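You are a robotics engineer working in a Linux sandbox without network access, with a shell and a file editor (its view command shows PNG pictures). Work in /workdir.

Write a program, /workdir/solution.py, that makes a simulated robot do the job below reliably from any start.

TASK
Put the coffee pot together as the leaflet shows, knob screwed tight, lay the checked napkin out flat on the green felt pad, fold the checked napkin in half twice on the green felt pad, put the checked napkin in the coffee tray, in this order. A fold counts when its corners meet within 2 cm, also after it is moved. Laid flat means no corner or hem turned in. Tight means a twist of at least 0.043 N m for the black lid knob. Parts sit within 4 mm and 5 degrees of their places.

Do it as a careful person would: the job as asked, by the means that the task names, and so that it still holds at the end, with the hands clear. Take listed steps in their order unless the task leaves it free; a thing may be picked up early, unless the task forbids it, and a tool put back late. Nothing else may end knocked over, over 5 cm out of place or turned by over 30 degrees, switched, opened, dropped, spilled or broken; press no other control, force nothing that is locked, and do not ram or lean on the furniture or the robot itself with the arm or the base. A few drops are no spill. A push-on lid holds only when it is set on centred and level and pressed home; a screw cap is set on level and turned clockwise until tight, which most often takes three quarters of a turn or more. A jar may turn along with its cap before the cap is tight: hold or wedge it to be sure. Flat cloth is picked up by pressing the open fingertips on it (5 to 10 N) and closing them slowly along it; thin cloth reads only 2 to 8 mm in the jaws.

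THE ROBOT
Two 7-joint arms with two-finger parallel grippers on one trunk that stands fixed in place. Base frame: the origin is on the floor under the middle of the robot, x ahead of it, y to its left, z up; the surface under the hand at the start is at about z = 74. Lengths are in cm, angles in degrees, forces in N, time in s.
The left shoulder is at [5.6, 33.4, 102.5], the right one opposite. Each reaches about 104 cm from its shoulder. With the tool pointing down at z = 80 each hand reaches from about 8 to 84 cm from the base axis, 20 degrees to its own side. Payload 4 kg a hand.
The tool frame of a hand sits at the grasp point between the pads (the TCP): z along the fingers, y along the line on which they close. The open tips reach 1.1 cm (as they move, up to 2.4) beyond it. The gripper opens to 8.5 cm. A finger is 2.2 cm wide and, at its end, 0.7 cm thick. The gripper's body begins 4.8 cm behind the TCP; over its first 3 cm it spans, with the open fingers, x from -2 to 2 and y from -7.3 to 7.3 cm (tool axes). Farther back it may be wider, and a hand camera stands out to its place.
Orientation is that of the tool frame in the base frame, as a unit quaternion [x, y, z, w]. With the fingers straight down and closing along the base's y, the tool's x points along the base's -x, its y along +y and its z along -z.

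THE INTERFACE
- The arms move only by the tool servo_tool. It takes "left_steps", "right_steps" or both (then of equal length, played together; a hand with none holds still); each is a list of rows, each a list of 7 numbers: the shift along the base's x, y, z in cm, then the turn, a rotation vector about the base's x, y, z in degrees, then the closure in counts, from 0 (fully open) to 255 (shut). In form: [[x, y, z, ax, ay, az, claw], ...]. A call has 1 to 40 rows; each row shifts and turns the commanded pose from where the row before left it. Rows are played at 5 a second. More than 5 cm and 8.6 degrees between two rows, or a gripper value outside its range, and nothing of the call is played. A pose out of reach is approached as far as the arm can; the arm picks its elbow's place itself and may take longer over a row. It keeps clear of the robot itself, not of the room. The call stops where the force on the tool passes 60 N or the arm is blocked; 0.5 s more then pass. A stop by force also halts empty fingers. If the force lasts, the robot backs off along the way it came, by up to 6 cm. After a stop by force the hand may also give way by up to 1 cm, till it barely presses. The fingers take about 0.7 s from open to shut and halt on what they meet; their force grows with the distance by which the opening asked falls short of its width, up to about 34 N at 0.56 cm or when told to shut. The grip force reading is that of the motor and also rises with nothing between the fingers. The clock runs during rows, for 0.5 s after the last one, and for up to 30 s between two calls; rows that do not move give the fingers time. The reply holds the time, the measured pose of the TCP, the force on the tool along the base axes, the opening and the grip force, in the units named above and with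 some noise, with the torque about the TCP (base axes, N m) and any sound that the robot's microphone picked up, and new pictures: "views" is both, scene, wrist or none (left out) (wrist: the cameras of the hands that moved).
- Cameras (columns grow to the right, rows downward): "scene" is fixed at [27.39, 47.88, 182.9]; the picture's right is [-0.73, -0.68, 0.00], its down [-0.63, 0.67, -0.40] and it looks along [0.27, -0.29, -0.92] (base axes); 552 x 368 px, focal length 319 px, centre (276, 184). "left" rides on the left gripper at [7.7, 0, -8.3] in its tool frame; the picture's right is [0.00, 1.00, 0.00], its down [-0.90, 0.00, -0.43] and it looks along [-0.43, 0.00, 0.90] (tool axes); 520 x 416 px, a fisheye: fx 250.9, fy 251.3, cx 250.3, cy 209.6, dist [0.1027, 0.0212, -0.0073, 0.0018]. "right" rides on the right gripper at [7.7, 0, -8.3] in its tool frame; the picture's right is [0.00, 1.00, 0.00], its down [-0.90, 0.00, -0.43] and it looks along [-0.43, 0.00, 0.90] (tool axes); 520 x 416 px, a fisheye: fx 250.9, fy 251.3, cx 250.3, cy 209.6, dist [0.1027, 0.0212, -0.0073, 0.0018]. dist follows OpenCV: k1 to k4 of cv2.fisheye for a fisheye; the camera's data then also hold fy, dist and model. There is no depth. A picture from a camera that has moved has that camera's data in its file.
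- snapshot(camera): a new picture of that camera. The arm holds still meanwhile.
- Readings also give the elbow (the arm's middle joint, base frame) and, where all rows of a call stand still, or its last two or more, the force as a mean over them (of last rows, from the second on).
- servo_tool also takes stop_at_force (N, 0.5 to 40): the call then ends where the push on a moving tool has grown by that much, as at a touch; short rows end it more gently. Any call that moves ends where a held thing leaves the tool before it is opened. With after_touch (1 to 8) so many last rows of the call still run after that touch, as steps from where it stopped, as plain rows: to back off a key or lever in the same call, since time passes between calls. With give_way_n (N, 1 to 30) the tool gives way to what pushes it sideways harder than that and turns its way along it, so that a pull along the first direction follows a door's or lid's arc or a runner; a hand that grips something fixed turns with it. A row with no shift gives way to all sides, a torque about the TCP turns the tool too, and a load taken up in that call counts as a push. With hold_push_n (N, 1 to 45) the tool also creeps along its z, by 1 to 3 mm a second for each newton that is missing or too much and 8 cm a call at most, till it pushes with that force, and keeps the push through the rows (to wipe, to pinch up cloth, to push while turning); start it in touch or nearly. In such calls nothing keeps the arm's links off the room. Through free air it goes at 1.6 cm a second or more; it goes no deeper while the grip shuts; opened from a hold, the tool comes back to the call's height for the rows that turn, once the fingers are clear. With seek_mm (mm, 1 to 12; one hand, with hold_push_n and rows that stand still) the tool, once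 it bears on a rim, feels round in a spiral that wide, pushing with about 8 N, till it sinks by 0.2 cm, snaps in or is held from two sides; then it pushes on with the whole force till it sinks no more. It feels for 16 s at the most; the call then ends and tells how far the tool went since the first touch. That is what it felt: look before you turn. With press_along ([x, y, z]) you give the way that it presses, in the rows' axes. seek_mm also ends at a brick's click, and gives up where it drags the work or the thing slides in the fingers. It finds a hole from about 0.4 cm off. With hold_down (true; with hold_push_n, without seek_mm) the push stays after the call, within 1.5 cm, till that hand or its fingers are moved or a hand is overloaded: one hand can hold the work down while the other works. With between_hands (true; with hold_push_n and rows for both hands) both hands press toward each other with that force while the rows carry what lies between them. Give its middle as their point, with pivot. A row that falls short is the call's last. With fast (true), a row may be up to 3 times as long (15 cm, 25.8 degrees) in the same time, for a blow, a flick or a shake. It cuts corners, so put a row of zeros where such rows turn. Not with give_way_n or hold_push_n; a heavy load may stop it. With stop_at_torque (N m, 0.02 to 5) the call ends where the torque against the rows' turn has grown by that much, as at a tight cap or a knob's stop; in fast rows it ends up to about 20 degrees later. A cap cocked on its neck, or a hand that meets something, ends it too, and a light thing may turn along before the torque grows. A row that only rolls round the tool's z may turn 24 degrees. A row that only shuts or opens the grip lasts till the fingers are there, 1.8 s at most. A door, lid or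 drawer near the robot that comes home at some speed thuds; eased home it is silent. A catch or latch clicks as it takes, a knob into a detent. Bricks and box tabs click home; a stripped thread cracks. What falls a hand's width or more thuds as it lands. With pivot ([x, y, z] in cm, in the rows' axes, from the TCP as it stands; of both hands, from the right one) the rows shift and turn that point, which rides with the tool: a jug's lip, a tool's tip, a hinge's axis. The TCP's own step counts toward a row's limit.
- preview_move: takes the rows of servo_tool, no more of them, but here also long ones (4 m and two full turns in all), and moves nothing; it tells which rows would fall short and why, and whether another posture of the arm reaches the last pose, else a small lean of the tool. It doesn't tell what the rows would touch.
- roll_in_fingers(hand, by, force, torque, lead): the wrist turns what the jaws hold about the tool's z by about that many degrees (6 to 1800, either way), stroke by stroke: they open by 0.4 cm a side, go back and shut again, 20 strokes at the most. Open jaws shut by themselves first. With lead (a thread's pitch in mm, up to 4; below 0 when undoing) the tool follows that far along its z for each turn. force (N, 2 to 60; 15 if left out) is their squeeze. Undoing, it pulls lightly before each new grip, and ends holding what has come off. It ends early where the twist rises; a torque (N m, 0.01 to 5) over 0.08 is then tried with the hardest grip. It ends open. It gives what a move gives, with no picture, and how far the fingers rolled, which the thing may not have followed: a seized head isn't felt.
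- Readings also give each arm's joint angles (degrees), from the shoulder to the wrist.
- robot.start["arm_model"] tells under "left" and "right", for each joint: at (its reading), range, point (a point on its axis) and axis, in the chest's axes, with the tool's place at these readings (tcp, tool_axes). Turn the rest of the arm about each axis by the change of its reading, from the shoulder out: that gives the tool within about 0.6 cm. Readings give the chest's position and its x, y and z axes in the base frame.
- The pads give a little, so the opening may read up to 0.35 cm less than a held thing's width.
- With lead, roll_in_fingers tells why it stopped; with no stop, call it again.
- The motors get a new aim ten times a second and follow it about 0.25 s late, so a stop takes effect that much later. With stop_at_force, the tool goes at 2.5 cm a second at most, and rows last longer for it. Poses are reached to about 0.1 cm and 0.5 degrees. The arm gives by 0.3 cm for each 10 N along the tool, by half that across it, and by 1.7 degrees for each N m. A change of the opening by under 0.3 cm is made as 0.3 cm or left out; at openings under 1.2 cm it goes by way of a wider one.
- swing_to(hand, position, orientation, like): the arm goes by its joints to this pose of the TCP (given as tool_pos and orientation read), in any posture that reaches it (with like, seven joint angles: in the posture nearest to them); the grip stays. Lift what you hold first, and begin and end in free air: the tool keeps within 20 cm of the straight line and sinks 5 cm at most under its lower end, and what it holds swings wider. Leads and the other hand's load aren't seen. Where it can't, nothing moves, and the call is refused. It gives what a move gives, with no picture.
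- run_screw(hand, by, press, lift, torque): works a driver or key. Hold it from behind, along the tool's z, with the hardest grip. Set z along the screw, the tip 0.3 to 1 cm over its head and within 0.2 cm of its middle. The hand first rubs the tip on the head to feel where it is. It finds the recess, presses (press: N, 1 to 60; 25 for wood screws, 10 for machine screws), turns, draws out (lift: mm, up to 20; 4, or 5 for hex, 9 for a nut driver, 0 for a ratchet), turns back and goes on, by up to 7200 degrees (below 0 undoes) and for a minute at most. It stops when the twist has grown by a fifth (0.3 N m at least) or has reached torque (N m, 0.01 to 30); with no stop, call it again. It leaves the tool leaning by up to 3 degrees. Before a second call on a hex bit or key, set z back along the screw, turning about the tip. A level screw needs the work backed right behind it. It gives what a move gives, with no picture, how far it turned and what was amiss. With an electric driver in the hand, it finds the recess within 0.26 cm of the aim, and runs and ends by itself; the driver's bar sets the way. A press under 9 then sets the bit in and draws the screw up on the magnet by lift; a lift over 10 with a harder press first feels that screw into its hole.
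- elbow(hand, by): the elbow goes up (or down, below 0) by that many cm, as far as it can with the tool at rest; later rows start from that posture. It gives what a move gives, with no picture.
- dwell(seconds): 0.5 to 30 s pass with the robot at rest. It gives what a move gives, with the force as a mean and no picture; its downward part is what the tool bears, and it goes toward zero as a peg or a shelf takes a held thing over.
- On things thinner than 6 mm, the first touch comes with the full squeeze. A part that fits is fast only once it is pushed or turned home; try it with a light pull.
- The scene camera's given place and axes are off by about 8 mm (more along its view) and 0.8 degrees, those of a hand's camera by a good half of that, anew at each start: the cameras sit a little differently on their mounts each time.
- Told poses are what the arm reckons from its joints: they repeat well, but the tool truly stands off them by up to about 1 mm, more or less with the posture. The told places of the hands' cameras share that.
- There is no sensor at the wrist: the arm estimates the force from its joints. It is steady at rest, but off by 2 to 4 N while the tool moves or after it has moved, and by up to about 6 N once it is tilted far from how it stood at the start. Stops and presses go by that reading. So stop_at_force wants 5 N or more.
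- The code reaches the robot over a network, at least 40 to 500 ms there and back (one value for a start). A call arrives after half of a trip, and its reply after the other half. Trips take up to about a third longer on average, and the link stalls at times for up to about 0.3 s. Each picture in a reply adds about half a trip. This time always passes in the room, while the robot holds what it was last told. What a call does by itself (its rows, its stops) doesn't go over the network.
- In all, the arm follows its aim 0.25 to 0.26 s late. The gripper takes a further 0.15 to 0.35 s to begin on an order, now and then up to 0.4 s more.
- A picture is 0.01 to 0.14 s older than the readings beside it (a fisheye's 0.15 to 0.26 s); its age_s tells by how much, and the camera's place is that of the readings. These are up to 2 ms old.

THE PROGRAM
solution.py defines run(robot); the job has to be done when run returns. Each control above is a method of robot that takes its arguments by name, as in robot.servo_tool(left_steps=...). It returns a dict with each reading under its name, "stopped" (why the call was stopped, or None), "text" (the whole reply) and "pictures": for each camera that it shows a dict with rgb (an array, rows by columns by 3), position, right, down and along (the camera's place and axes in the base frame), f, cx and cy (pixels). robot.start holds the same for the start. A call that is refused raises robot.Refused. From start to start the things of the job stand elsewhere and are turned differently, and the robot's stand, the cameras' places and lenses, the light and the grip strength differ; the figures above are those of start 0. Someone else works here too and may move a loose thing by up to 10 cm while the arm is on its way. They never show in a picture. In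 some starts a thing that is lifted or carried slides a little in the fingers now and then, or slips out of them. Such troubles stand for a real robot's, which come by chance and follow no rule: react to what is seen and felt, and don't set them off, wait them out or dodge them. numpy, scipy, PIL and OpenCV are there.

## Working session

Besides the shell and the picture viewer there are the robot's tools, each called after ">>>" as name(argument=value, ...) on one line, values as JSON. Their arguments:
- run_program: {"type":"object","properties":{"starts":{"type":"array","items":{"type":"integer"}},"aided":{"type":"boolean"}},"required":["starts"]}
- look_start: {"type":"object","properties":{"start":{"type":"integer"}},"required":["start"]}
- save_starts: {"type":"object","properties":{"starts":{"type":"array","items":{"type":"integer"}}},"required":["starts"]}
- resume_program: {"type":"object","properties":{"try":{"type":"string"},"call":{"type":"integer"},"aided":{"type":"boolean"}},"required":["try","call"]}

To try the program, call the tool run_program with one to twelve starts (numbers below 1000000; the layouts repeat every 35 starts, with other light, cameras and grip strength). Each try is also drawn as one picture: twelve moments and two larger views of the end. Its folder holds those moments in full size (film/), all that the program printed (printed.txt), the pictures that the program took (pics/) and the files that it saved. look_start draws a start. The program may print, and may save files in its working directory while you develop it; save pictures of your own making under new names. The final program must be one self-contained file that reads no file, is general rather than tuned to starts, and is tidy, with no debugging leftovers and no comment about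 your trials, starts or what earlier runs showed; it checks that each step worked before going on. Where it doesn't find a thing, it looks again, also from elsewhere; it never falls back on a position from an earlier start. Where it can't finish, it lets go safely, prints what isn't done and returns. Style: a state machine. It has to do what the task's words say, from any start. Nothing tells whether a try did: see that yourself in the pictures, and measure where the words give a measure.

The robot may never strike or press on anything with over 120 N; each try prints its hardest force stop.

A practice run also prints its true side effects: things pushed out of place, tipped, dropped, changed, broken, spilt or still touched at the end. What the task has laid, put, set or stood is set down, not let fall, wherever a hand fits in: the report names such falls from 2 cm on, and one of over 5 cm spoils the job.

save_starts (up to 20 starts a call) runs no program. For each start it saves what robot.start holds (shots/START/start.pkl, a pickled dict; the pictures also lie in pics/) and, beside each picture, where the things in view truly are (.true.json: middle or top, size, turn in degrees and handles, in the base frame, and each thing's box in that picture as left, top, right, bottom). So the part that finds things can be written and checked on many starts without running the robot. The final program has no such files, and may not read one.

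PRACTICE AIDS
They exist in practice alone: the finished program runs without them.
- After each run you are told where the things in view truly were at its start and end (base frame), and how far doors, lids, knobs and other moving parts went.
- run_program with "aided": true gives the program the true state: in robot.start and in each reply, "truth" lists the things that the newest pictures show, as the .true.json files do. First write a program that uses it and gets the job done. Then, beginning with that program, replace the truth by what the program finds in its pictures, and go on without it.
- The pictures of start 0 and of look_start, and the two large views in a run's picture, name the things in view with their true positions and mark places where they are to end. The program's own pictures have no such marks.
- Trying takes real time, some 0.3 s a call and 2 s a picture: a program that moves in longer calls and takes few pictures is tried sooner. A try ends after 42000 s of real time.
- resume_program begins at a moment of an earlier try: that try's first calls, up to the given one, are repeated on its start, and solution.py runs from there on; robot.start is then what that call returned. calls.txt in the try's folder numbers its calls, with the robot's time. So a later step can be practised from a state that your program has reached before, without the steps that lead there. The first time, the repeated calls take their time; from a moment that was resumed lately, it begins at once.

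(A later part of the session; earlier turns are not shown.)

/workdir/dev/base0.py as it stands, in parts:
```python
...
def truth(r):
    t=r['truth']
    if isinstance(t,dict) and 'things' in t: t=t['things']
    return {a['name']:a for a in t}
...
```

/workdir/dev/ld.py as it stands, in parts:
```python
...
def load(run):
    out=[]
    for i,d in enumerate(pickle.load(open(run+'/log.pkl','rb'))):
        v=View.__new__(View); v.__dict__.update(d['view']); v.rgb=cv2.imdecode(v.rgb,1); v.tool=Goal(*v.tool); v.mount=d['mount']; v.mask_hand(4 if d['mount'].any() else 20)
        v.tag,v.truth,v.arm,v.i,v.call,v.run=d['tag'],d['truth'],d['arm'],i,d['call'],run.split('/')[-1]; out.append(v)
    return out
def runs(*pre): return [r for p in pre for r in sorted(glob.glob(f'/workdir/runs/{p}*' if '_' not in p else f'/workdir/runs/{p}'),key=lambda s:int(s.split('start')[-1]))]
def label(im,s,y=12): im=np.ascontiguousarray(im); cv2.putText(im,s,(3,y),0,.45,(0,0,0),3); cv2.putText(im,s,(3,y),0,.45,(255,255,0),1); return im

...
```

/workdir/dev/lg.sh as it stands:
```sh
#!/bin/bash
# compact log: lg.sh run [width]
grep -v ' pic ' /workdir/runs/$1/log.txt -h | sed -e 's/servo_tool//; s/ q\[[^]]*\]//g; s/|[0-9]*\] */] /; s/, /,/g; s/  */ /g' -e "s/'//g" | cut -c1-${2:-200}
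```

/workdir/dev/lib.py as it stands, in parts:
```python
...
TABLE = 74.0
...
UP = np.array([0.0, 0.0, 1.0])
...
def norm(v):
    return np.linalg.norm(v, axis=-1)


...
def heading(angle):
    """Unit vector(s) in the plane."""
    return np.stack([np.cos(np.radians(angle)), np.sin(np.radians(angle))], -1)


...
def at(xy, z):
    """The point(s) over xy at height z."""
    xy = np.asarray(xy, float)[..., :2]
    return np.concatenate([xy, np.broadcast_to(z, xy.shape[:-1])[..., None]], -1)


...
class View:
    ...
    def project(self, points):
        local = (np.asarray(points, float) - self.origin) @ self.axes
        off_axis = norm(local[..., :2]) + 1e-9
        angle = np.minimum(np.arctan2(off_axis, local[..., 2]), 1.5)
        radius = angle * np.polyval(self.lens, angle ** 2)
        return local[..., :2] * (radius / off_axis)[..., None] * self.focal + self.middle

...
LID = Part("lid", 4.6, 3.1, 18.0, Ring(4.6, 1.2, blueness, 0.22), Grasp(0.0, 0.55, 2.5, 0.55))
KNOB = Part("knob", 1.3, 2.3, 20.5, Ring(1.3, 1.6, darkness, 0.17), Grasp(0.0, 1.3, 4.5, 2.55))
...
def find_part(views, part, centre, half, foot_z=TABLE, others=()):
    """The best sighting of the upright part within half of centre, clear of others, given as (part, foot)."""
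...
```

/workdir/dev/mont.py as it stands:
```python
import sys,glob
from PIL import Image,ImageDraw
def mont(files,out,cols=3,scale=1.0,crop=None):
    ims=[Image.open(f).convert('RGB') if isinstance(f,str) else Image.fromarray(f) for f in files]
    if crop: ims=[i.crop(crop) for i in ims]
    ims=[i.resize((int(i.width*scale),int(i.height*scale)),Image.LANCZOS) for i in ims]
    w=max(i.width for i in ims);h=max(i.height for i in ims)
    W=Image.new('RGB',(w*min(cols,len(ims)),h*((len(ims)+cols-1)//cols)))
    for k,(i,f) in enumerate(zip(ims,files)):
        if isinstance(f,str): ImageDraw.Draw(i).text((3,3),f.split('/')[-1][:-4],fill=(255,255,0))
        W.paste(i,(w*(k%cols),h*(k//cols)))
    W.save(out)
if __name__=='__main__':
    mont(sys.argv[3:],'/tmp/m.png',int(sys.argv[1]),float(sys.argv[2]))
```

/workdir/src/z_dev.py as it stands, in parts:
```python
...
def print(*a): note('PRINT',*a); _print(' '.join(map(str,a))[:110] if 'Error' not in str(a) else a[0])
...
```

```bash
cd /workdir; dev/lg.sh 096_start80 170 | awk '/STATE spread 1/{f=1} f' | grep -v ' #' | grep -v 'KEEP' | cut -c1-150 | sed -n '1,60p'; cd dev; python3 t_sm.py 096 | cut -c1-400
```

```text
[469] STATE spread 1
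[469] STATE begin 1
[469] STATE assess 1
[473] CLOTH area 305.73 open 0.31 [13.67 25.36 2.94 22.92] [2.17 0.18 2.63 0.01] 6.24 [[48.7,-13.9,74.1],[46.5,-22.2,74.7],[63.4,-32.3,74.1],[62.2,-20
[473] plan -48.65 True
[473] PAIR False Tip(place=array([ 46.69153116,-22.63506786]),inward=17.66487990490391,likeness=0.2216612696647644,stripes=1) Tip(place=array([ 65.441
[473] STATE lay_by_two 1
[496] pinched [0.29,0.16] variant 0
[509] STRETCH 33.46 [-0.5 -0.1 0.4] [-0.5 1.1 1.2]
[509] PRINT lay_by_two: the fingers do not hold the cloth
[509] STATE recover 1
[528] STATE begin 2
[528] STATE assess 2
[535] CLOTH area 202.09 open 0.19 [10.22 15.88 12.52 13.92] [0.92 2. 0.58 1.09] 2.29 [[58.5,-16.1,74.1],[57.4,-1.2,75.5],[53.4,-16.3,76.6],[53.3,-14.3
[535] STATE lay_by_one 1
[535] ONE Tip(place=array([ 60.8137844 ,-20.20092025]),inward=129.98513251666282,likeness=0.0,stripes=0)
[552] pinched [0.2] variant 1
[563] STATE assess 3
[566] CLOTH area 369.90 open 0.34 [18.49 16.14 10.23 35.09] [1.33 0.19 0.68 1.17] 2.79 [[60.6,23.0,75.6],[66.4,5.7,75.4],[54.2,-5.7,75.9],[59.8,0.1,76
[566] plan 5.27 True
[566] PAIR False Tip(place=array([54.54737083,-6.58611128]),inward=67.0038430831807,likeness=0.21997633576393127,stripes=0) Tip(place=array([57.397370
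[566] STATE lay_by_two 2
[586] pinched [0.2,0.16] variant 0
[598] STRETCH 35.60 [ 0.4 -5.2 0.1] [-2.5 3.7 0.6]
[610] STATE assess 4
[618] CLOTH area 464.15 open 0.45 [30.01 30.04 27.86 32.46] [ 0.52 1.87 20. 3.78] 14.59 [[78.9,25.2,74.5],[59.0,7.6,75.4],[79.2,-11.5,75.6],[57.7,8.0,
[618] STATE lay_by_one 2
[618] ONE Tip(place=array([57.69737083, 7.76388872]),inward=5.308572999164728,likeness=0.0,stripes=0)
[632] pinched [0.29] variant 0
[645] STATE assess 5
[648] CLOTH area 339.10 open 0.31 [62.96 32.21 18.63 26.71] [ 2.25 39.65 9.12 2.31] 5.46 [[49.9,4.4,74.5],[59.8,26.5,76.5],[60.5,-0.5,75.2],[59.2,23.6
[648] plan 25.94 True
[648] PAIR False Tip(place=array([58.59737083,27.76388872]),inward=-80.20023127754415,likeness=0.3671847879886627,stripes=2) Tip(place=array([47.79737
[648] STATE lay_by_two 3
[668] pinched [0.29,0.24] variant 0
[675] STRETCH 20.39 [ 0.5 -3.2 -0.4] [0.5 2.1 0.4]
[687] STATE assess 6
[694] CLOTH area 349.54 open 0.32 [20.83 24.63 23.43 26.84] [11.81 0.69 0.94 0.5 ] 11.14 [[72.6,-3.1,75.0],[75.1,20.9,76.2],[57.6,18.8,74.5],[77.0,20.
[694] plan -33.69 True
[694] PAIR False Tip(place=array([57.24737083,19.91388872]),inward=-13.444755622100029,likeness=0.2778721749782562,stripes=1) Tip(place=array([73.4473
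[694] STATE lay_by_two 4
[714] pinched [0.24,0.2] variant 0
[728] STRETCH 35.60 [ 0.7 -4.5 0.2] [-1.9 7.5 0.4]
[740] STATE assess 7
[747] CLOTH area 463.75 open 0.44 [18.52 41.94 19.11 39.55] [10.78 0.89 1.93 13.33] 9.70 [[77.4,-11.3,77.5],[59.6,7.6,76.1],[76.4,26.6,76.1],[61.1,4.4
[747] plan 34.59 True
[747] PAIR False Tip(place=array([77.79737083,27.86388872]),inward=-106.56257999409497,likeness=0.34843432903289795,stripes=0) Tip(place=array([59.797
[747] STATE lay_by_two 5
[770] pinched [0.2,0.24] variant 0
[778] STRETCH 27.74 [ 1.4 -4.2 0.5] [-1.1 3.7 0.8]
[790] STATE assess 8
[799] CLOTH area 408.31 open 0.39 [17.85 40.58 18.8 46.93] [ 1.97 9.98 13.98 5.19] 9.19 [[57.2,-8.8,74.6],[72.3,-0.1,76.0],[77.2,22.8,77.2],[75.6,-2.5
[799] plan -0.27 False
[799] PAIR False Tip(place=array([79.74737083,24.86388872]),inward=-135.45526629695576,likeness=0.12764273583889008,stripes=0) Tip(place=array([79.897
[799] STATE lay_by_two 6
[816] pinched [0.2,0.2] variant 0
[823] STRETCH 29.18 [-1.6 -0.1 0.7] [-0.4 2.2 -0.4]
[835] STATE assess 9
[842] CLOTH area 876.06 open 0.83 [25.01 31.81 28.45 30.7 ] [0.69 0.93 0.48 2.26] 0.71 [[55.2,-9.0,75.3],[53.0,19.9,76.0],[76.3,25.1,75.7],[75.0,-1.7,
[842] plan -2.48 True
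096/3    1 2 2 (0,28^,7,4^)S1 (0,4^,7,4^)OK
096/5   
096/9    1 2 2 (6,7,8,7)S0 (6,6,9,9)S0 (6,7,9,7)OK
096/14  
096/70  
096/71   1 2 2 (6,9,2,11^)2 (13,1^,7,6)Q (14,1^,7,5)S0 (11,1^,8,6)S0 (10,1^,7,7)OK
096/72   1 2 2x 2 2 (14,4,8,7)S5 (9,4,7,8)Q (9,4,8,6)OK
096/74  
096/76   1 2 2x 1 1 1 2 1 2 1 2 (10^,10^,10^,2)S0 (3^,3^,4^,1)OK
096/77   1 2 2x 2 (6,4,19^,7)Q (9,5,20^,10)2 (6,25^,1^,12^)2x (6,24^,3^,17^)2 (15,1,19^,7)Q (18,2,20^,7)S0 (8,0,12,5)S0 (8,0,12,6)2 (2,19^,3^,11^)S0 (1,6,3^,6^)OK
096/78  
096/80   2x 1 2 1 2 2 2 2 2 2 (3,16^,2^,22^)Q (7,15^,7^,21^)S4 (6,14,5^,7^)Q (6,13,5^,7^)Q (6,13,6^,7^)Q (6,13,4^,6^)Q (5,13,4^,6^)Q (5,12,5^,5^)Q (6,13,5^,7^)Q (6,12,4^,6^)Q (5,14,4^,6^)S5 (6,16,5^,8^)Q (5,12,4^,8^)Q (6,12,5^,6^)Q (6,11,4^,7^)Q (7,13,5^,8^)Q (6,11,4^,7^)Q (6,12,5^,7^)Q (6,12,5^,6^)Q (6,13,5^,6^)Q (6,12,5^,7^)Q (6,12,5^,7^)Q (6,13,5^,8^)Q (5,13,5^,6^)2 (7^,6,1^,3)S0 (5^,4,0^,5)Q
```

```bash
cd /workdir; dev/lg.sh 096_start80 260 | awk '/STATE square_up 2/{f=1} f' | head -32; grep KEEP runs/096_start80/log.txt | cut -c1-200
```

```text
[999] STATE square_up 2
[1002] #378 |r [65.73,-3.93,82.94] F[-0.8,0.8,2.0] T0.0 g0.0 E-19 
[1006] #379 |l [65.61,16.06,82.99] F[0.4,2.5,0.1] T-0.02 g0.0 E24 
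[1007] #380 |l [65.63,16.05,76.98] F[0.0,0.8,0.4] T0.21 g0.0 E23 |r [65.63,-4.02,77.03] F[-0.5,-1.4,2.4] T0.09 g0.0 E-19 
[1010] #381 {hold_push_n: 7} |l [62.29,18.58,76.9] F[0.8,-0.1,7.6] T-0.02 g0.0 E25 |r [62.29,-1.25,76.88] F[2.2,-0.8,7.0] T0.0 g0.0 E-17 
[1010] #382 |l [62.0,18.75,81.44] F[-0.5,-1.1,-0.1] T-0.04 g0.0 E25 |r [62.11,-1.2,81.34] F[-0.4,0.1,-0.4] T0.07 g0.0 E-18 
[1010] STATE assess 14
[1014] #383 |l [48.07,46.26,108.07] F[0.9,-0.2,1.9] T0.13 g8.52 E35 
[1017] #384 |r [56.82,10.11,106.96] F[0.8,0.1,-0.5] T0.13 g8.52 E-11 
[1017] CLOTH area 1013.96 open 0.96 [30.76 31.51 31.61 31.79] [0.56 1.34 0.51 0.71] 0.60 [[47.0,-7.4,74.5],[47.0,23.1,75.7],[77.4,24.0,75.5],[76.9,-6.4,74.5]]
[1017] STATE square_up 3
[1020] #386 |r [62.57,-1.68,82.94] F[-0.9,-0.3,-0.9] T0.01 g0.0 E-18 
[1023] #387 |l [62.24,18.21,82.99] F[-0.3,0.3,1.1] T0.0 g0.0 E25 
[1024] #388 |l [62.25,18.33,77.02] F[-0.8,0.1,0.9] T0.14 g0.0 E25 |r [62.54,-1.79,76.97] F[-2.1,1.6,2.7] T0.07 g0.0 E-17 
[1026] #389 {hold_push_n: 7} |l [62.24,18.6,76.91] F[0.7,-1.0,6.8] T0.05 g0.0 E25 |r [62.21,-1.25,76.88] F[2.0,-3.1,5.0] T0.06 g0.0 E-17 
[1027] #390 |l [62.1,18.82,81.53] F[-0.6,-0.4,-0.1] T-0.01 g0.0 E26 |r [62.03,-1.16,81.64] F[-0.7,-0.5,-0.8] T-0.13 g0.0 E-18 
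[1027] STATE assess 15
[1031] #391 |l [48.0,46.23,108.03] F[-0.3,0.7,1.5] T0.0 g8.52 E35 
[1034] #392 |r [56.89,10.13,106.84] F[0.5,1.8,0.9] T0.11 g8.52 E-11 
[1034] CLOTH area 1013.06 open 0.98 [30.6 31.61 31.75 31.81] [0.64 1.3 0.57 0.66] 0.57 [[46.7,-7.1,74.5],[46.9,23.4,75.7],[77.4,24.1,75.5],[76.5,-6.2,74.5]]
[1034] STATE square_up 4
[1037] #394 |r [62.22,-1.53,83.06] F[-1.7,-0.8,2.2] T0.14 g0.0 E-18 
[1040] #395 |l [62.11,18.4,83.03] F[0.3,1.4,0.7] T0.05 g0.0 E26 
[1041] #396 |l [62.13,18.39,76.99] F[0.2,1.0,0.4] T0.29 g0.0 E25 |r [62.33,-1.68,76.96] F[-1.9,-0.7,2.7] T0.16 g0.0 E-17 
[1043] #397 {hold_push_n: 7} |l [62.15,18.6,76.91] F[-0.2,-1.5,6.7] T0.12 g0.0 E25 |r [62.17,-1.28,76.85] F[-1.8,-2.2,7.6] T0.2 g0.0 E-17 
[1044] #398 |l [62.04,18.84,81.44] F[-0.3,1.6,0.8] T0.02 g0.0 E26 |r [61.98,-1.17,81.54] F[-0.6,-0.6,0.2] T-0.03 g0.0 E-18 
[1044] STATE assess 16
[1048] #399 |l [48.03,46.18,108.1] F[-0.4,-0.3,1.6] T0.02 g8.52 E35 
[1050] #400 |r [56.8,10.18,106.89] F[0.1,-0.8,1.6] T0.22 g8.52 E-11 
[1050] CLOTH area 1015.02 open 0.97 [30.52 31.69 31.67 31.86] [0.56 1.29 0.42 0.64] 0.51 [[46.6,-7.0,74.6],[46.9,23.6,75.7],[77.4,24.2,75.5],[76.4,-6.1,74.5]]
[1050] STATE square_up 5
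[1054] #402 |r [62.15,-1.47,82.95] F[-0.3,-0.4,1.2] T0.04 g0.0 E-18 
[469|683] KEEP {'pad': [[63.047370826859805, 10.263888717726813], -0.011949798746758826, [38.764956609901624, 38.288096182561794]], 'tray': [[82.29034033208536, -23.986398248326317], -72, [22.5, 21.0]
```

```bash
cd /workdir; grep -l '] slid' runs/*/log.txt | cut -d/ -f2 | cut -d_ -f1 | uniq -c | tr '\n' ' '; echo; cat > dev/t_sl.py <<'E'
import re,sys,glob
import numpy as np
from collections import defaultdict
D=defaultdict(list)
for p in sys.argv[1:]:
  for f in sorted(glob.glob(f'/workdir/runs/{p}*/log.txt')):
    slid=None;part=None
    for l in open(f):
        if m:=re.search(r'\] gripped (.*?) [\d.]+ nominal.*\] ([-\d.]+)',l): part=m[1]; base=float(m[2])
        if m:=re.search(r'\] slid ([-\d.]+)',l): slid=float(m[1])
        if (m:=re.search(r'\] held (.*?) ([\d.]+) nominal \[(.*)\]',l)) and slid is not None:
            e=np.array(m[3].split(),float); true=-(e[2]-(slid if slid>.3 and m[1]!='knob' else 0))
            D[m[1]].append([f.split('/')[-2].replace('_start',':'),base,slid,true,e[0],e[1],e[3],None]); slid=None
        if (m:=re.search(r'\] short ([-\d.]+)',l)) and part in D: D[part][-1][-1]=float(m[1])
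for k,v in D.items():
    print(k,len(v),'ex,ey mean/sd',np.mean([a[4:6] for a in v],0).round(2),np.std([a[4:6] for a in v],0).round(2))
    for a in v:
        if abs(a[2])>.3 or abs(a[3])>.2 or a[6]>2 or (a[7] or 0)>.2: print('   %s base %.2f slid %.2f true %.2f ex %.2f ey %.2f tilt %d short'%tuple(a[:7]),a[7])
E
python3 dev/t_sl.py 0
```

```text
      8 022      11 096 
filter chamber 19 ex,ey mean/sd [0.   0.05] [0.08 0.11]
   022:1 base 0.21 slid 0.42 true 0.33 ex 0.01 ey -0.14 tilt 0 short -0.02
   022:8 base 0.33 slid 1.44 true 1.41 ex -0.02 ey 0.18 tilt 1 short 0.14
   096:5 base -0.12 slid 0.45 true -0.02 ex -0.09 ey 0.17 tilt 0 short 0.01
   096:72 base 0.15 slid -0.87 true -0.02 ex 0.03 ey -0.10 tilt 0 short 0.01
tamper 23 ex,ey mean/sd [-0.06  0.  ] [0.11 0.04]
   022:11 base 0.00 slid 0.39 true -0.04 ex 0.05 ey -0.00 tilt 0 short -0.14
   022:7 base 0.00 slid 0.36 true 0.28 ex -0.12 ey 0.04 tilt 0 short -0.05
   096:3 base 0.00 slid 0.15 true 1.13 ex -0.14 ey 0.03 tilt 1 short 1.19
   096:5 base -0.03 slid 0.63 true 0.05 ex -0.18 ey 0.02 tilt 0 short -0.07
   096:71 base -0.30 slid 0.33 true -0.04 ex 0.05 ey -0.03 tilt 0 short -0.1
   096:72 base 0.06 slid 0.60 true -0.02 ex -0.19 ey -0.02 tilt 4 short 0.2
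   096:72 base -1.20 slid 2.07 true -0.47 ex -0.29 ey 0.03 tilt 6 short -0.09
   096:72 base -0.33 slid -0.03 true -0.26 ex -0.01 ey -0.01 tilt 1 short 0.52
   096:72 base -0.60 slid -0.06 true -0.31 ex 0.18 ey 0.01 tilt 1 short 0.6
   096:72 base -0.54 slid -0.54 true -0.36 ex 0.15 ey 0.00 tilt 2 short -0.16
   096:74 base 0.51 slid -0.48 true -0.04 ex -0.08 ey 0.01 tilt 0 short -0.03
   096:77 base 0.45 slid 0.39 true -0.01 ex -0.15 ey 0.04 tilt 0 short -0.13
water sieve 23 ex,ey mean/sd [0.01 0.03] [0.08 0.08]
   022:1 base 0.15 slid 1.83 true 1.62 ex -0.16 ey 0.35 tilt 14 short -0.02
   022:4 base 0.12 slid 0.24 true 0.12 ex 0.07 ey 0.03 tilt 3 short 0.06
   096:5 base 0.09 slid 0.09 true 0.11 ex 0.08 ey 0.08 tilt 1 short 1.23
   096:5 base 0.09 slid 0.03 true 0.12 ex 0.06 ey 0.04 tilt 1 short 1.22
   096:74 base -0.18 slid 0.15 true 0.06 ex 0.02 ey -0.01 tilt 1 short 0.96
   096:74 base -0.18 slid 0.15 true 0.04 ex 0.02 ey 0.01 tilt 2 short 1.02
   096:76 base -0.39 slid 0.15 true 0.00 ex 0.03 ey -0.01 tilt 1 short 1.2
   096:77 base -0.39 slid 0.21 true 0.08 ex -0.05 ey 0.04 tilt 2 short 0.48
   096:9 base -0.06 slid 0.21 true 0.37 ex 0.01 ey 0.02 tilt 2 short 0.23
lid 17 ex,ey mean/sd [ 0.06 -0.02] [0.07 0.04]
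   022:8 base 0.15 slid -0.09 true -0.05 ex 0.15 ey 0.01 tilt 0 short 0.22
knob 17 ex,ey mean/sd [ 0.04 -0.01] [0.18 0.06]
   022:1 base 1.35 slid -0.15 true 0.02 ex -0.13 ey -0.01 tilt 0 short 0.3
   022:10 base 0.69 slid -0.03 true -0.04 ex 0.14 ey -0.09 tilt 0 short 0.32
   022:16 base 0.60 slid -0.06 true 0.02 ex 0.36 ey 0.07 tilt 0 short 0.29
   022:4 base -0.12 slid 1.23 true -0.04 ex -0.04 ey 0.04 tilt 0 short -0.02
   096:14 base 0.18 slid 0.63 true -0.03 ex -0.00 ey 0.01 tilt 0 short 0.3
   096:3 base 1.29 slid -0.12 true 0.04 ex -0.23 ey -0.02 tilt 0 short 0.3
   096:71 base 0.69 slid -0.06 true 0.00 ex 0.28 ey -0.01 tilt 0 short 0.32
   096:72 base -0.03 slid 1.23 true 0.03 ex -0.22 ey 0.05 tilt 0 short 0.3
   096:76 base 0.60 slid -0.93 true -0.06 ex 0.18 ey -0.04 tilt 0 short 0.27
   096:77 base 0.84 slid -0.03 true -0.07 ex -0.09 ey 0.06 tilt 0 short 0.29
   096:80 base 0.42 slid -0.06 true -0.07 ex 0.35 ey -0.04 tilt 0 short 0.28
```

```bash
cd /workdir/dev; cat > t_hv.py <<'E'
from ld import *
ims=[]
for r,n in (('096_start5',(1,2)),('096_start3',(1,)),('096_start72',(1,2)),('022_start1',(2,)),('022_start8',(0,)),('096_start80',(4,))):
    V=load(runs(r)[0]); O=[i for i,v in enumerate(V) if v.tag.startswith('offer')]
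    for k in n: v=V[O[k]]; ims.append(label(v.rgb[:380,50:450].copy(),f'{r} {v.call}'))
mont(ims,'o.png',4,1.0)
E
python3 t_hv.py; cd ..; diff <(awk '/def seat/,/def inspect/' runs/022_start1/solution.py) <(awk '/def seat/,/def inspect/' src/m_job.py); grep -n '^SIEVE\|^CHAMBER' runs/022_start1/solution.py; for s in 5 74 76 77 9 71 72 80 14 70 3; do dev/lg.sh 096_start$s 120 | awk '/held water/{f=1} f' | head -8 | grep '#\|short' | head -4 | cut -c1-100| tr '\n' ' ' | sed 's/{stop_at_force: 7}//g; s/ T[-0-9.]* g[0-9.]* E[0-9]*//g; s/STOP[^[]*/STOP /g'; echo; done
```

```text
527:CHAMBER = Part("filter chamber", 4.6, 8.0, 10.6, Ring(4.12, 8.0, paleness, 0.15), Grasp(4.25, 2.2, 3.0, 0.5))
529:SIEVE = Part("water sieve", 4.6, 1.9, 17.0, Ring(4.6, 1.9, coolness, 0.3), Grasp(4.0, 1.3, 3.2, 1.1))
[131] #70 |l [67.83,34.24,97.58] F[-3.5,0.3,-2.1]  [134] #71  |l [67.95,34.19,95.22] F[1.0,-0.5,1.6] STOP [135] #72  |l [67.92,34.18,95.22] F[1.1,-1.4,1.1] STOP [135] short 1.23 
[160] #93 |l [63.57,29.45,97.65] F[-1.7,-1.5,-0.1]  [163] #94  |l [63.76,29.45,95.31] F[-1.6,0.3,1.4] STOP [164] #95  |l [63.75,29.52,95.03] F[-0.7,0.6,0.4] STOP [164] short 0.96 
[137] #70 |l [65.93,34.41,97.58] F[-0.3,-0.8,-1.9]  [140] #71  |l [66.01,34.51,95.3] F[-0.2,0.9,-0.6] STOP [141] #72  |l [66.03,34.48,95.2] F[1.8,1.9,0.6] STOP [141] short 1.20 
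[156] #70 |l [68.1,43.43,97.62] F[0.6,1.5,-0.5]  [159] #71  |l [68.19,43.64,95.13] F[-0.2,1.9,2.2] STOP [161] #72  |l [68.22,43.53,94.46] F[-1.7,3.6,7.0]  [161] short 0.48 
[220] #119 |l [65.63,33.72,97.59] F[-1.0,0.9,0.1]  [223] #120  |l [65.71,33.92,94.27] F[0.1,0.4,2.7]  [224] #121  |l [65.71,33.92,94.24] F[-0.3,0.5,5.7]  [224] short 0.23 
[130] #70 |l [65.41,45.65,97.57] F[1.3,-0.6,-0.2]  [133] #71  |l [65.38,45.66,95.42] F[0.5,0.0,0.9] STOP [135] #72  |l [65.36,45.91,94.18] F[0.0,1.0,4.0]  [135] short 0.19 
[247] #138 |l [68.42,42.26,97.68] F[-0.7,0.6,-1.6]  [250] #139  |l [68.41,42.51,94.13] F[0.0,-1.3,2.4]  [250] short 0.09 [251] #140 |l [68.4,42.47,94.01] F[-0.4,-1.8,0.0]  
[130] #70 |l [69.23,42.65,97.58] F[-0.2,-0.5,0.5]  [133] #71  |l [69.39,42.9,94.14] F[1.3,1.3,2.0]  [134] #72  |l [69.37,42.89,94.0] F[0.7,1.5,3.1]  [134] short 0.02 
[145] #81 |l [66.27,24.21,97.64] F[0.0,-1.5,1.4]  [148] #82  |l [66.23,24.27,94.09] F[-0.2,-0.3,3.7]  [148] short 0.10 [150] #83 |l [66.12,24.32,93.99] F[0.5,0.1,1.7]  
[152] #70 |l [69.31,37.31,97.6] F[-0.5,-0.5,-1.3]  [156] #71  |l [69.39,37.07,94.11] F[0.3,-1.1,1.2]  [156] short 0.11 [157] #72 |l [69.38,37.08,93.98] F[0.1,0.4,0.9]  
[161] #82 |l [66.31,29.54,97.55] F[0.4,0.4,-0.4]  [164] #83  |l [66.33,29.63,94.22] F[0.2,-0.2,2.0]  [165] #84  |l [66.27,29.61,94.14] F[1.0,0.2,3.6]  [165] short 0.10 
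```

View /workdir/dev/o.png

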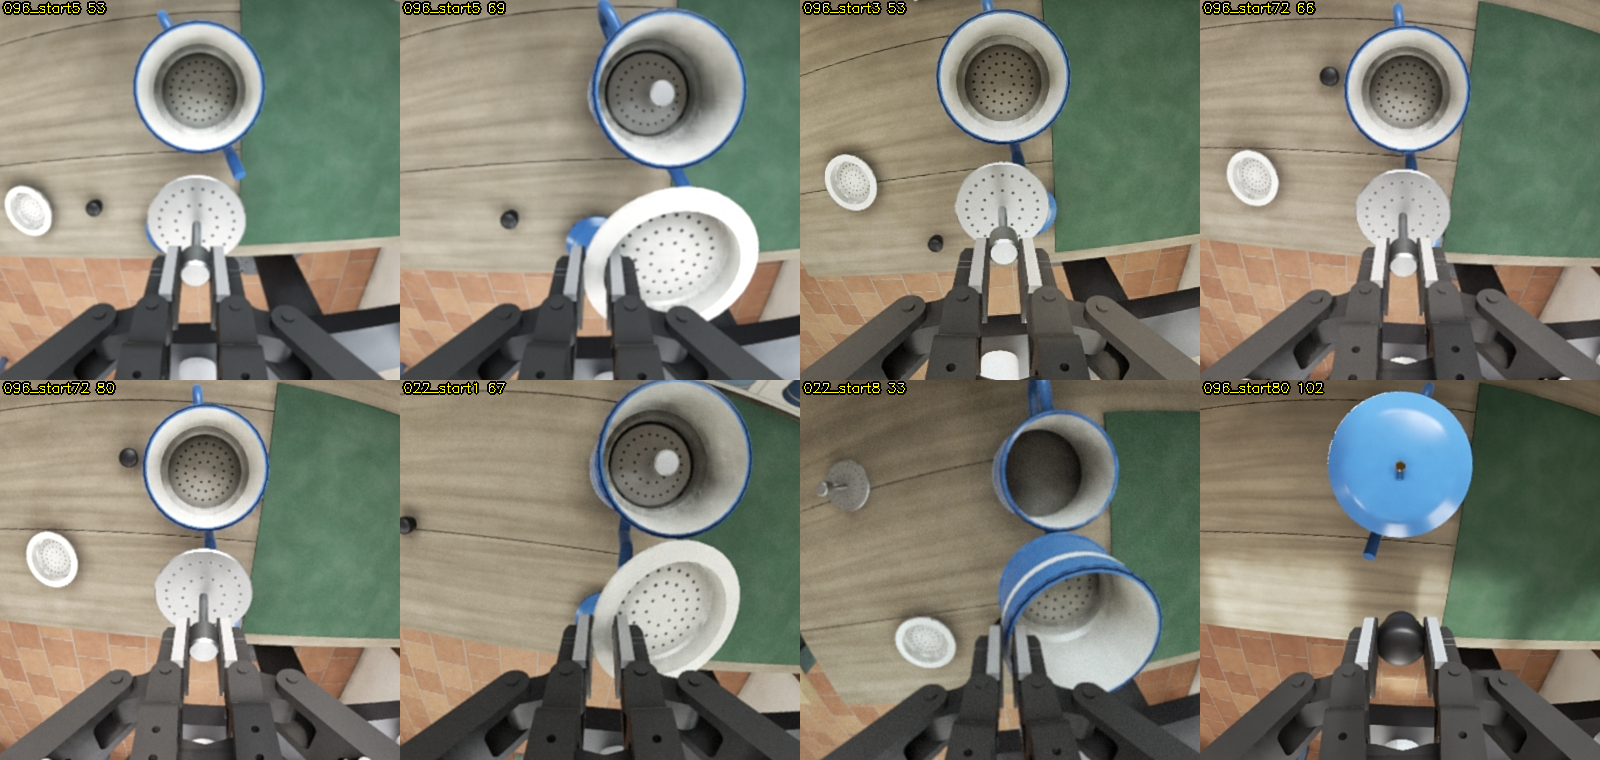

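```bash
cd /workdir/dev; cat > t_kn.py <<'E'
from ld import *
ims=[];E=[]
for r in runs(*sys.argv[1:]):
    for v in load(r):
        t=v.truth.get('black lid knob')
        if not(t and v.tag.startswith('take') and norm(v.tool.pos[:2]-t['centre'][:2])<2 and v.tool.gap>4): continue
        foot=at(np.array(t['centre']),TABLE); s=find_part([v],KNOB,foot+[.2,.2,0],3); e=(s.foot-foot)@v.tool.axes; E.append([v.tool.gap,*e[:2]])
        if v.tool.gap<5:
            c=v.project(foot+1.2*UP).astype(int); im=cv2.resize(v.rgb[c[1]-50:c[1]+50,c[0]-50:c[0]+50],None,fx=2.6,fy=2.6,interpolation=cv2.INTER_CUBIC)
            for f,col in((foot,(0,255,0)),(s.foot,(255,0,0))):
                for p in v.project(f+at(KNOB.ring.radius*heading(np.arange(0,360,15)),KNOB.ring.height)): cv2.circle(im,tuple(((p-c+50.5)*2.6).astype(int)),1,col,-1)
            ims.append(label(im,f'{v.run} {e[:2]}'))
E=np.array(E)
for m in (E[:,0]>5,E[:,0]<5): print(m.sum(),E[m].mean(0),E[m].std(0),np.abs(E[m]).max(0))
mont(ims[:18],'o.png',6,1.0)
E
python3 t_kn.py 022 096
```

```text
16 [ 8.51 -0.06  0.02] [0.02 0.12 0.13] [8.53 0.22 0.26]
17 [4.51 0.04 0.02] [0.02 0.18 0.11] [4.53 0.35 0.24]
```

View /workdir/dev/o.png

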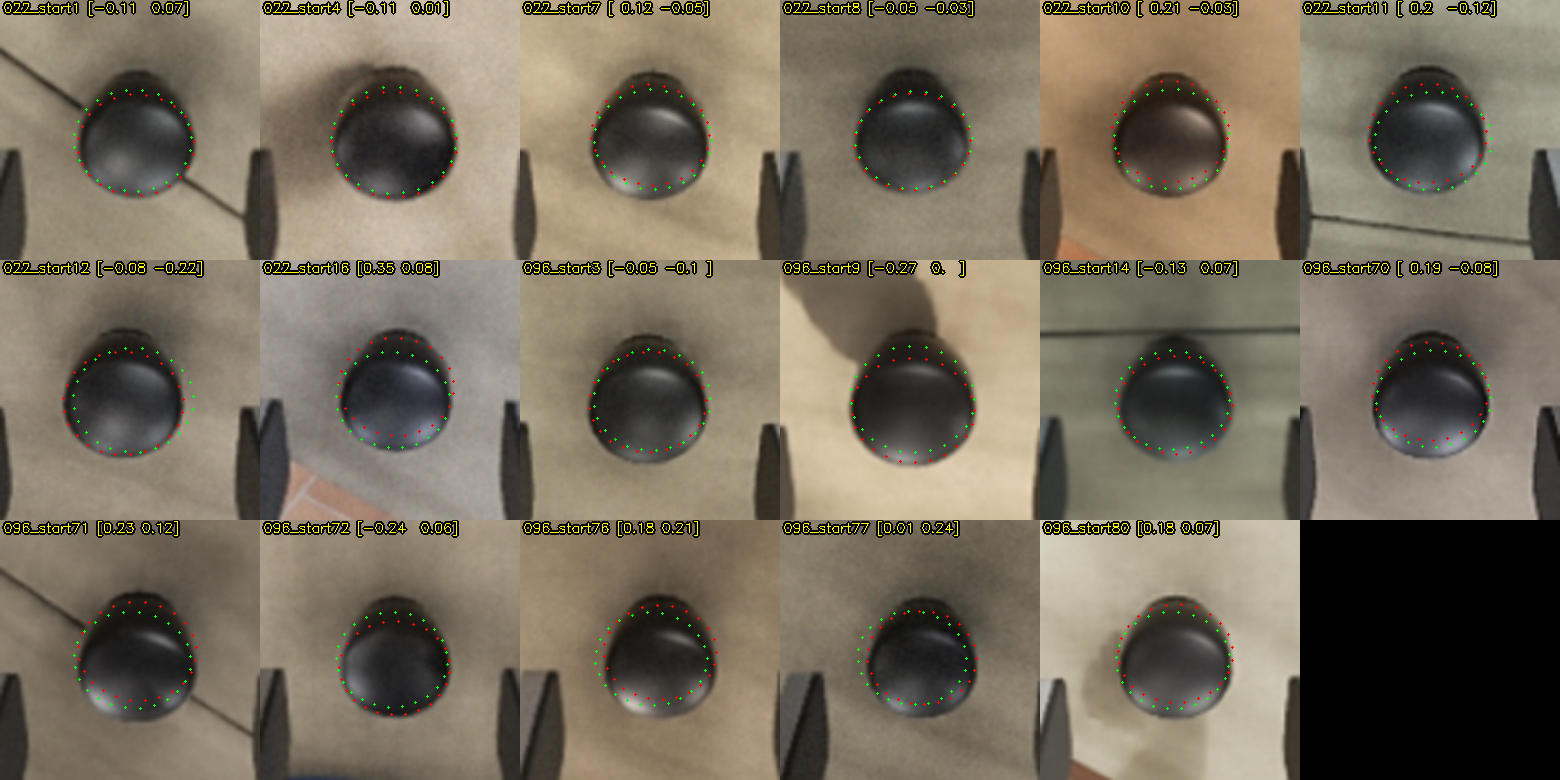

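```bash
cd /workdir/dev; cat > t_lf.py <<'E'
from ld import *
for r in runs(*sys.argv[1:]):
    V=[v for v in load(r) if v.tag.startswith('start_thread')]
    for v in V[:2]:
        t=v.truth['black lid knob']; foot=np.array(t['centre']); foot[2]=v.truth['enamel lid']['centre'][2]-1.5
        print(v.run,v.call,foot[2].round(1),np.array([find_part([v],LID,foot+[.1,-.1,0],.5,foot[2]+d).quality for d in(-1.8,-1.2,-.3,0,.3,1.2,1.8)]))
E
python3 t_lf.py 022 096
```

```text
022_start1 107 92.0 [0.08 0.13 0.56 0.54 0.33 0.13 0.11]
022_start1 110 92.8 [0.11 0.16 0.63 0.51 0.3  0.14 0.11]
022_start4 128 92.0 [0.07 0.16 0.55 0.48 0.25 0.1  0.06]
022_start4 131 92.7 [0.11 0.12 0.6  0.52 0.28 0.1  0.06]
022_start7 121 92.0 [0.1  0.19 0.51 0.61 0.34 0.15 0.12]
022_start7 124 92.7 [0.12 0.19 0.52 0.59 0.31 0.16 0.11]
022_start8 103 92.0 [0.13 0.21 0.54 0.48 0.34 0.14 0.08]
022_start8 106 92.8 [0.14 0.25 0.57 0.47 0.31 0.11 0.06]
022_start10 107 92.0 [0.12 0.18 0.54 0.53 0.26 0.1  0.06]
022_start10 110 92.8 [0.15 0.21 0.58 0.41 0.21 0.09 0.06]
022_start11 105 92.0 [0.12 0.22 0.56 0.6  0.34 0.14 0.08]
022_start11 108 92.8 [0.15 0.23 0.61 0.63 0.34 0.12 0.07]
022_start12 105 92.0 [0.08 0.09 0.42 0.49 0.23 0.1  0.07]
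022_start12 108 92.8 [0.09 0.15 0.66 0.64 0.3  0.1  0.08]
022_start16 105 92.1 [0.17 0.27 0.66 0.44 0.31 0.13 0.08]
022_start16 108 92.7 [0.15 0.24 0.66 0.49 0.31 0.14 0.08]
096_start3 121 92.1 [0.06 0.07 0.22 0.42 0.52 0.1  0.08]
096_start3 124 92.9 [0.05 0.05 0.26 0.47 0.53 0.11 0.08]
096_start9 156 92.0 [0.07 0.1  0.17 0.32 0.45 0.13 0.06]
096_start9 159 92.7 [0.09 0.11 0.24 0.45 0.49 0.16 0.08]
096_start14 157 92.1 [0.1  0.08 0.31 0.58 0.57 0.15 0.08]
096_start14 160 92.8 [0.09 0.13 0.29 0.6  0.61 0.17 0.09]
096_start70 107 92.0 [0.1  0.16 0.35 0.53 0.55 0.21 0.19]
096_start70 110 92.8 [0.09 0.15 0.3  0.43 0.47 0.23 0.17]
096_start71 109 92.0 [0.05 0.13 0.35 0.45 0.49 0.15 0.08]
096_start71 112 92.8 [0.09 0.16 0.41 0.51 0.5  0.13 0.08]
096_start72 174 92.1 [0.06 0.16 0.64 0.67 0.38 0.15 0.11]
096_start72 178 92.8 [0.1  0.18 0.63 0.7  0.44 0.18 0.12]
096_start76 115 92.1 [0.06 0.18 0.44 0.55 0.43 0.17 0.09]
096_start76 118 92.8 [0.08 0.18 0.43 0.57 0.48 0.16 0.1 ]
096_start77 162 92.1 [0.08 0.12 0.34 0.5  0.51 0.16 0.14]
096_start77 165 92.8 [0.07 0.12 0.32 0.51 0.52 0.17 0.15]
096_start80 109 92.0 [0.1  0.19 0.39 0.59 0.48 0.14 0.09]
096_start80 112 92.7 [0.14 0.2  0.47 0.64 0.44 0.16 0.11]
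```

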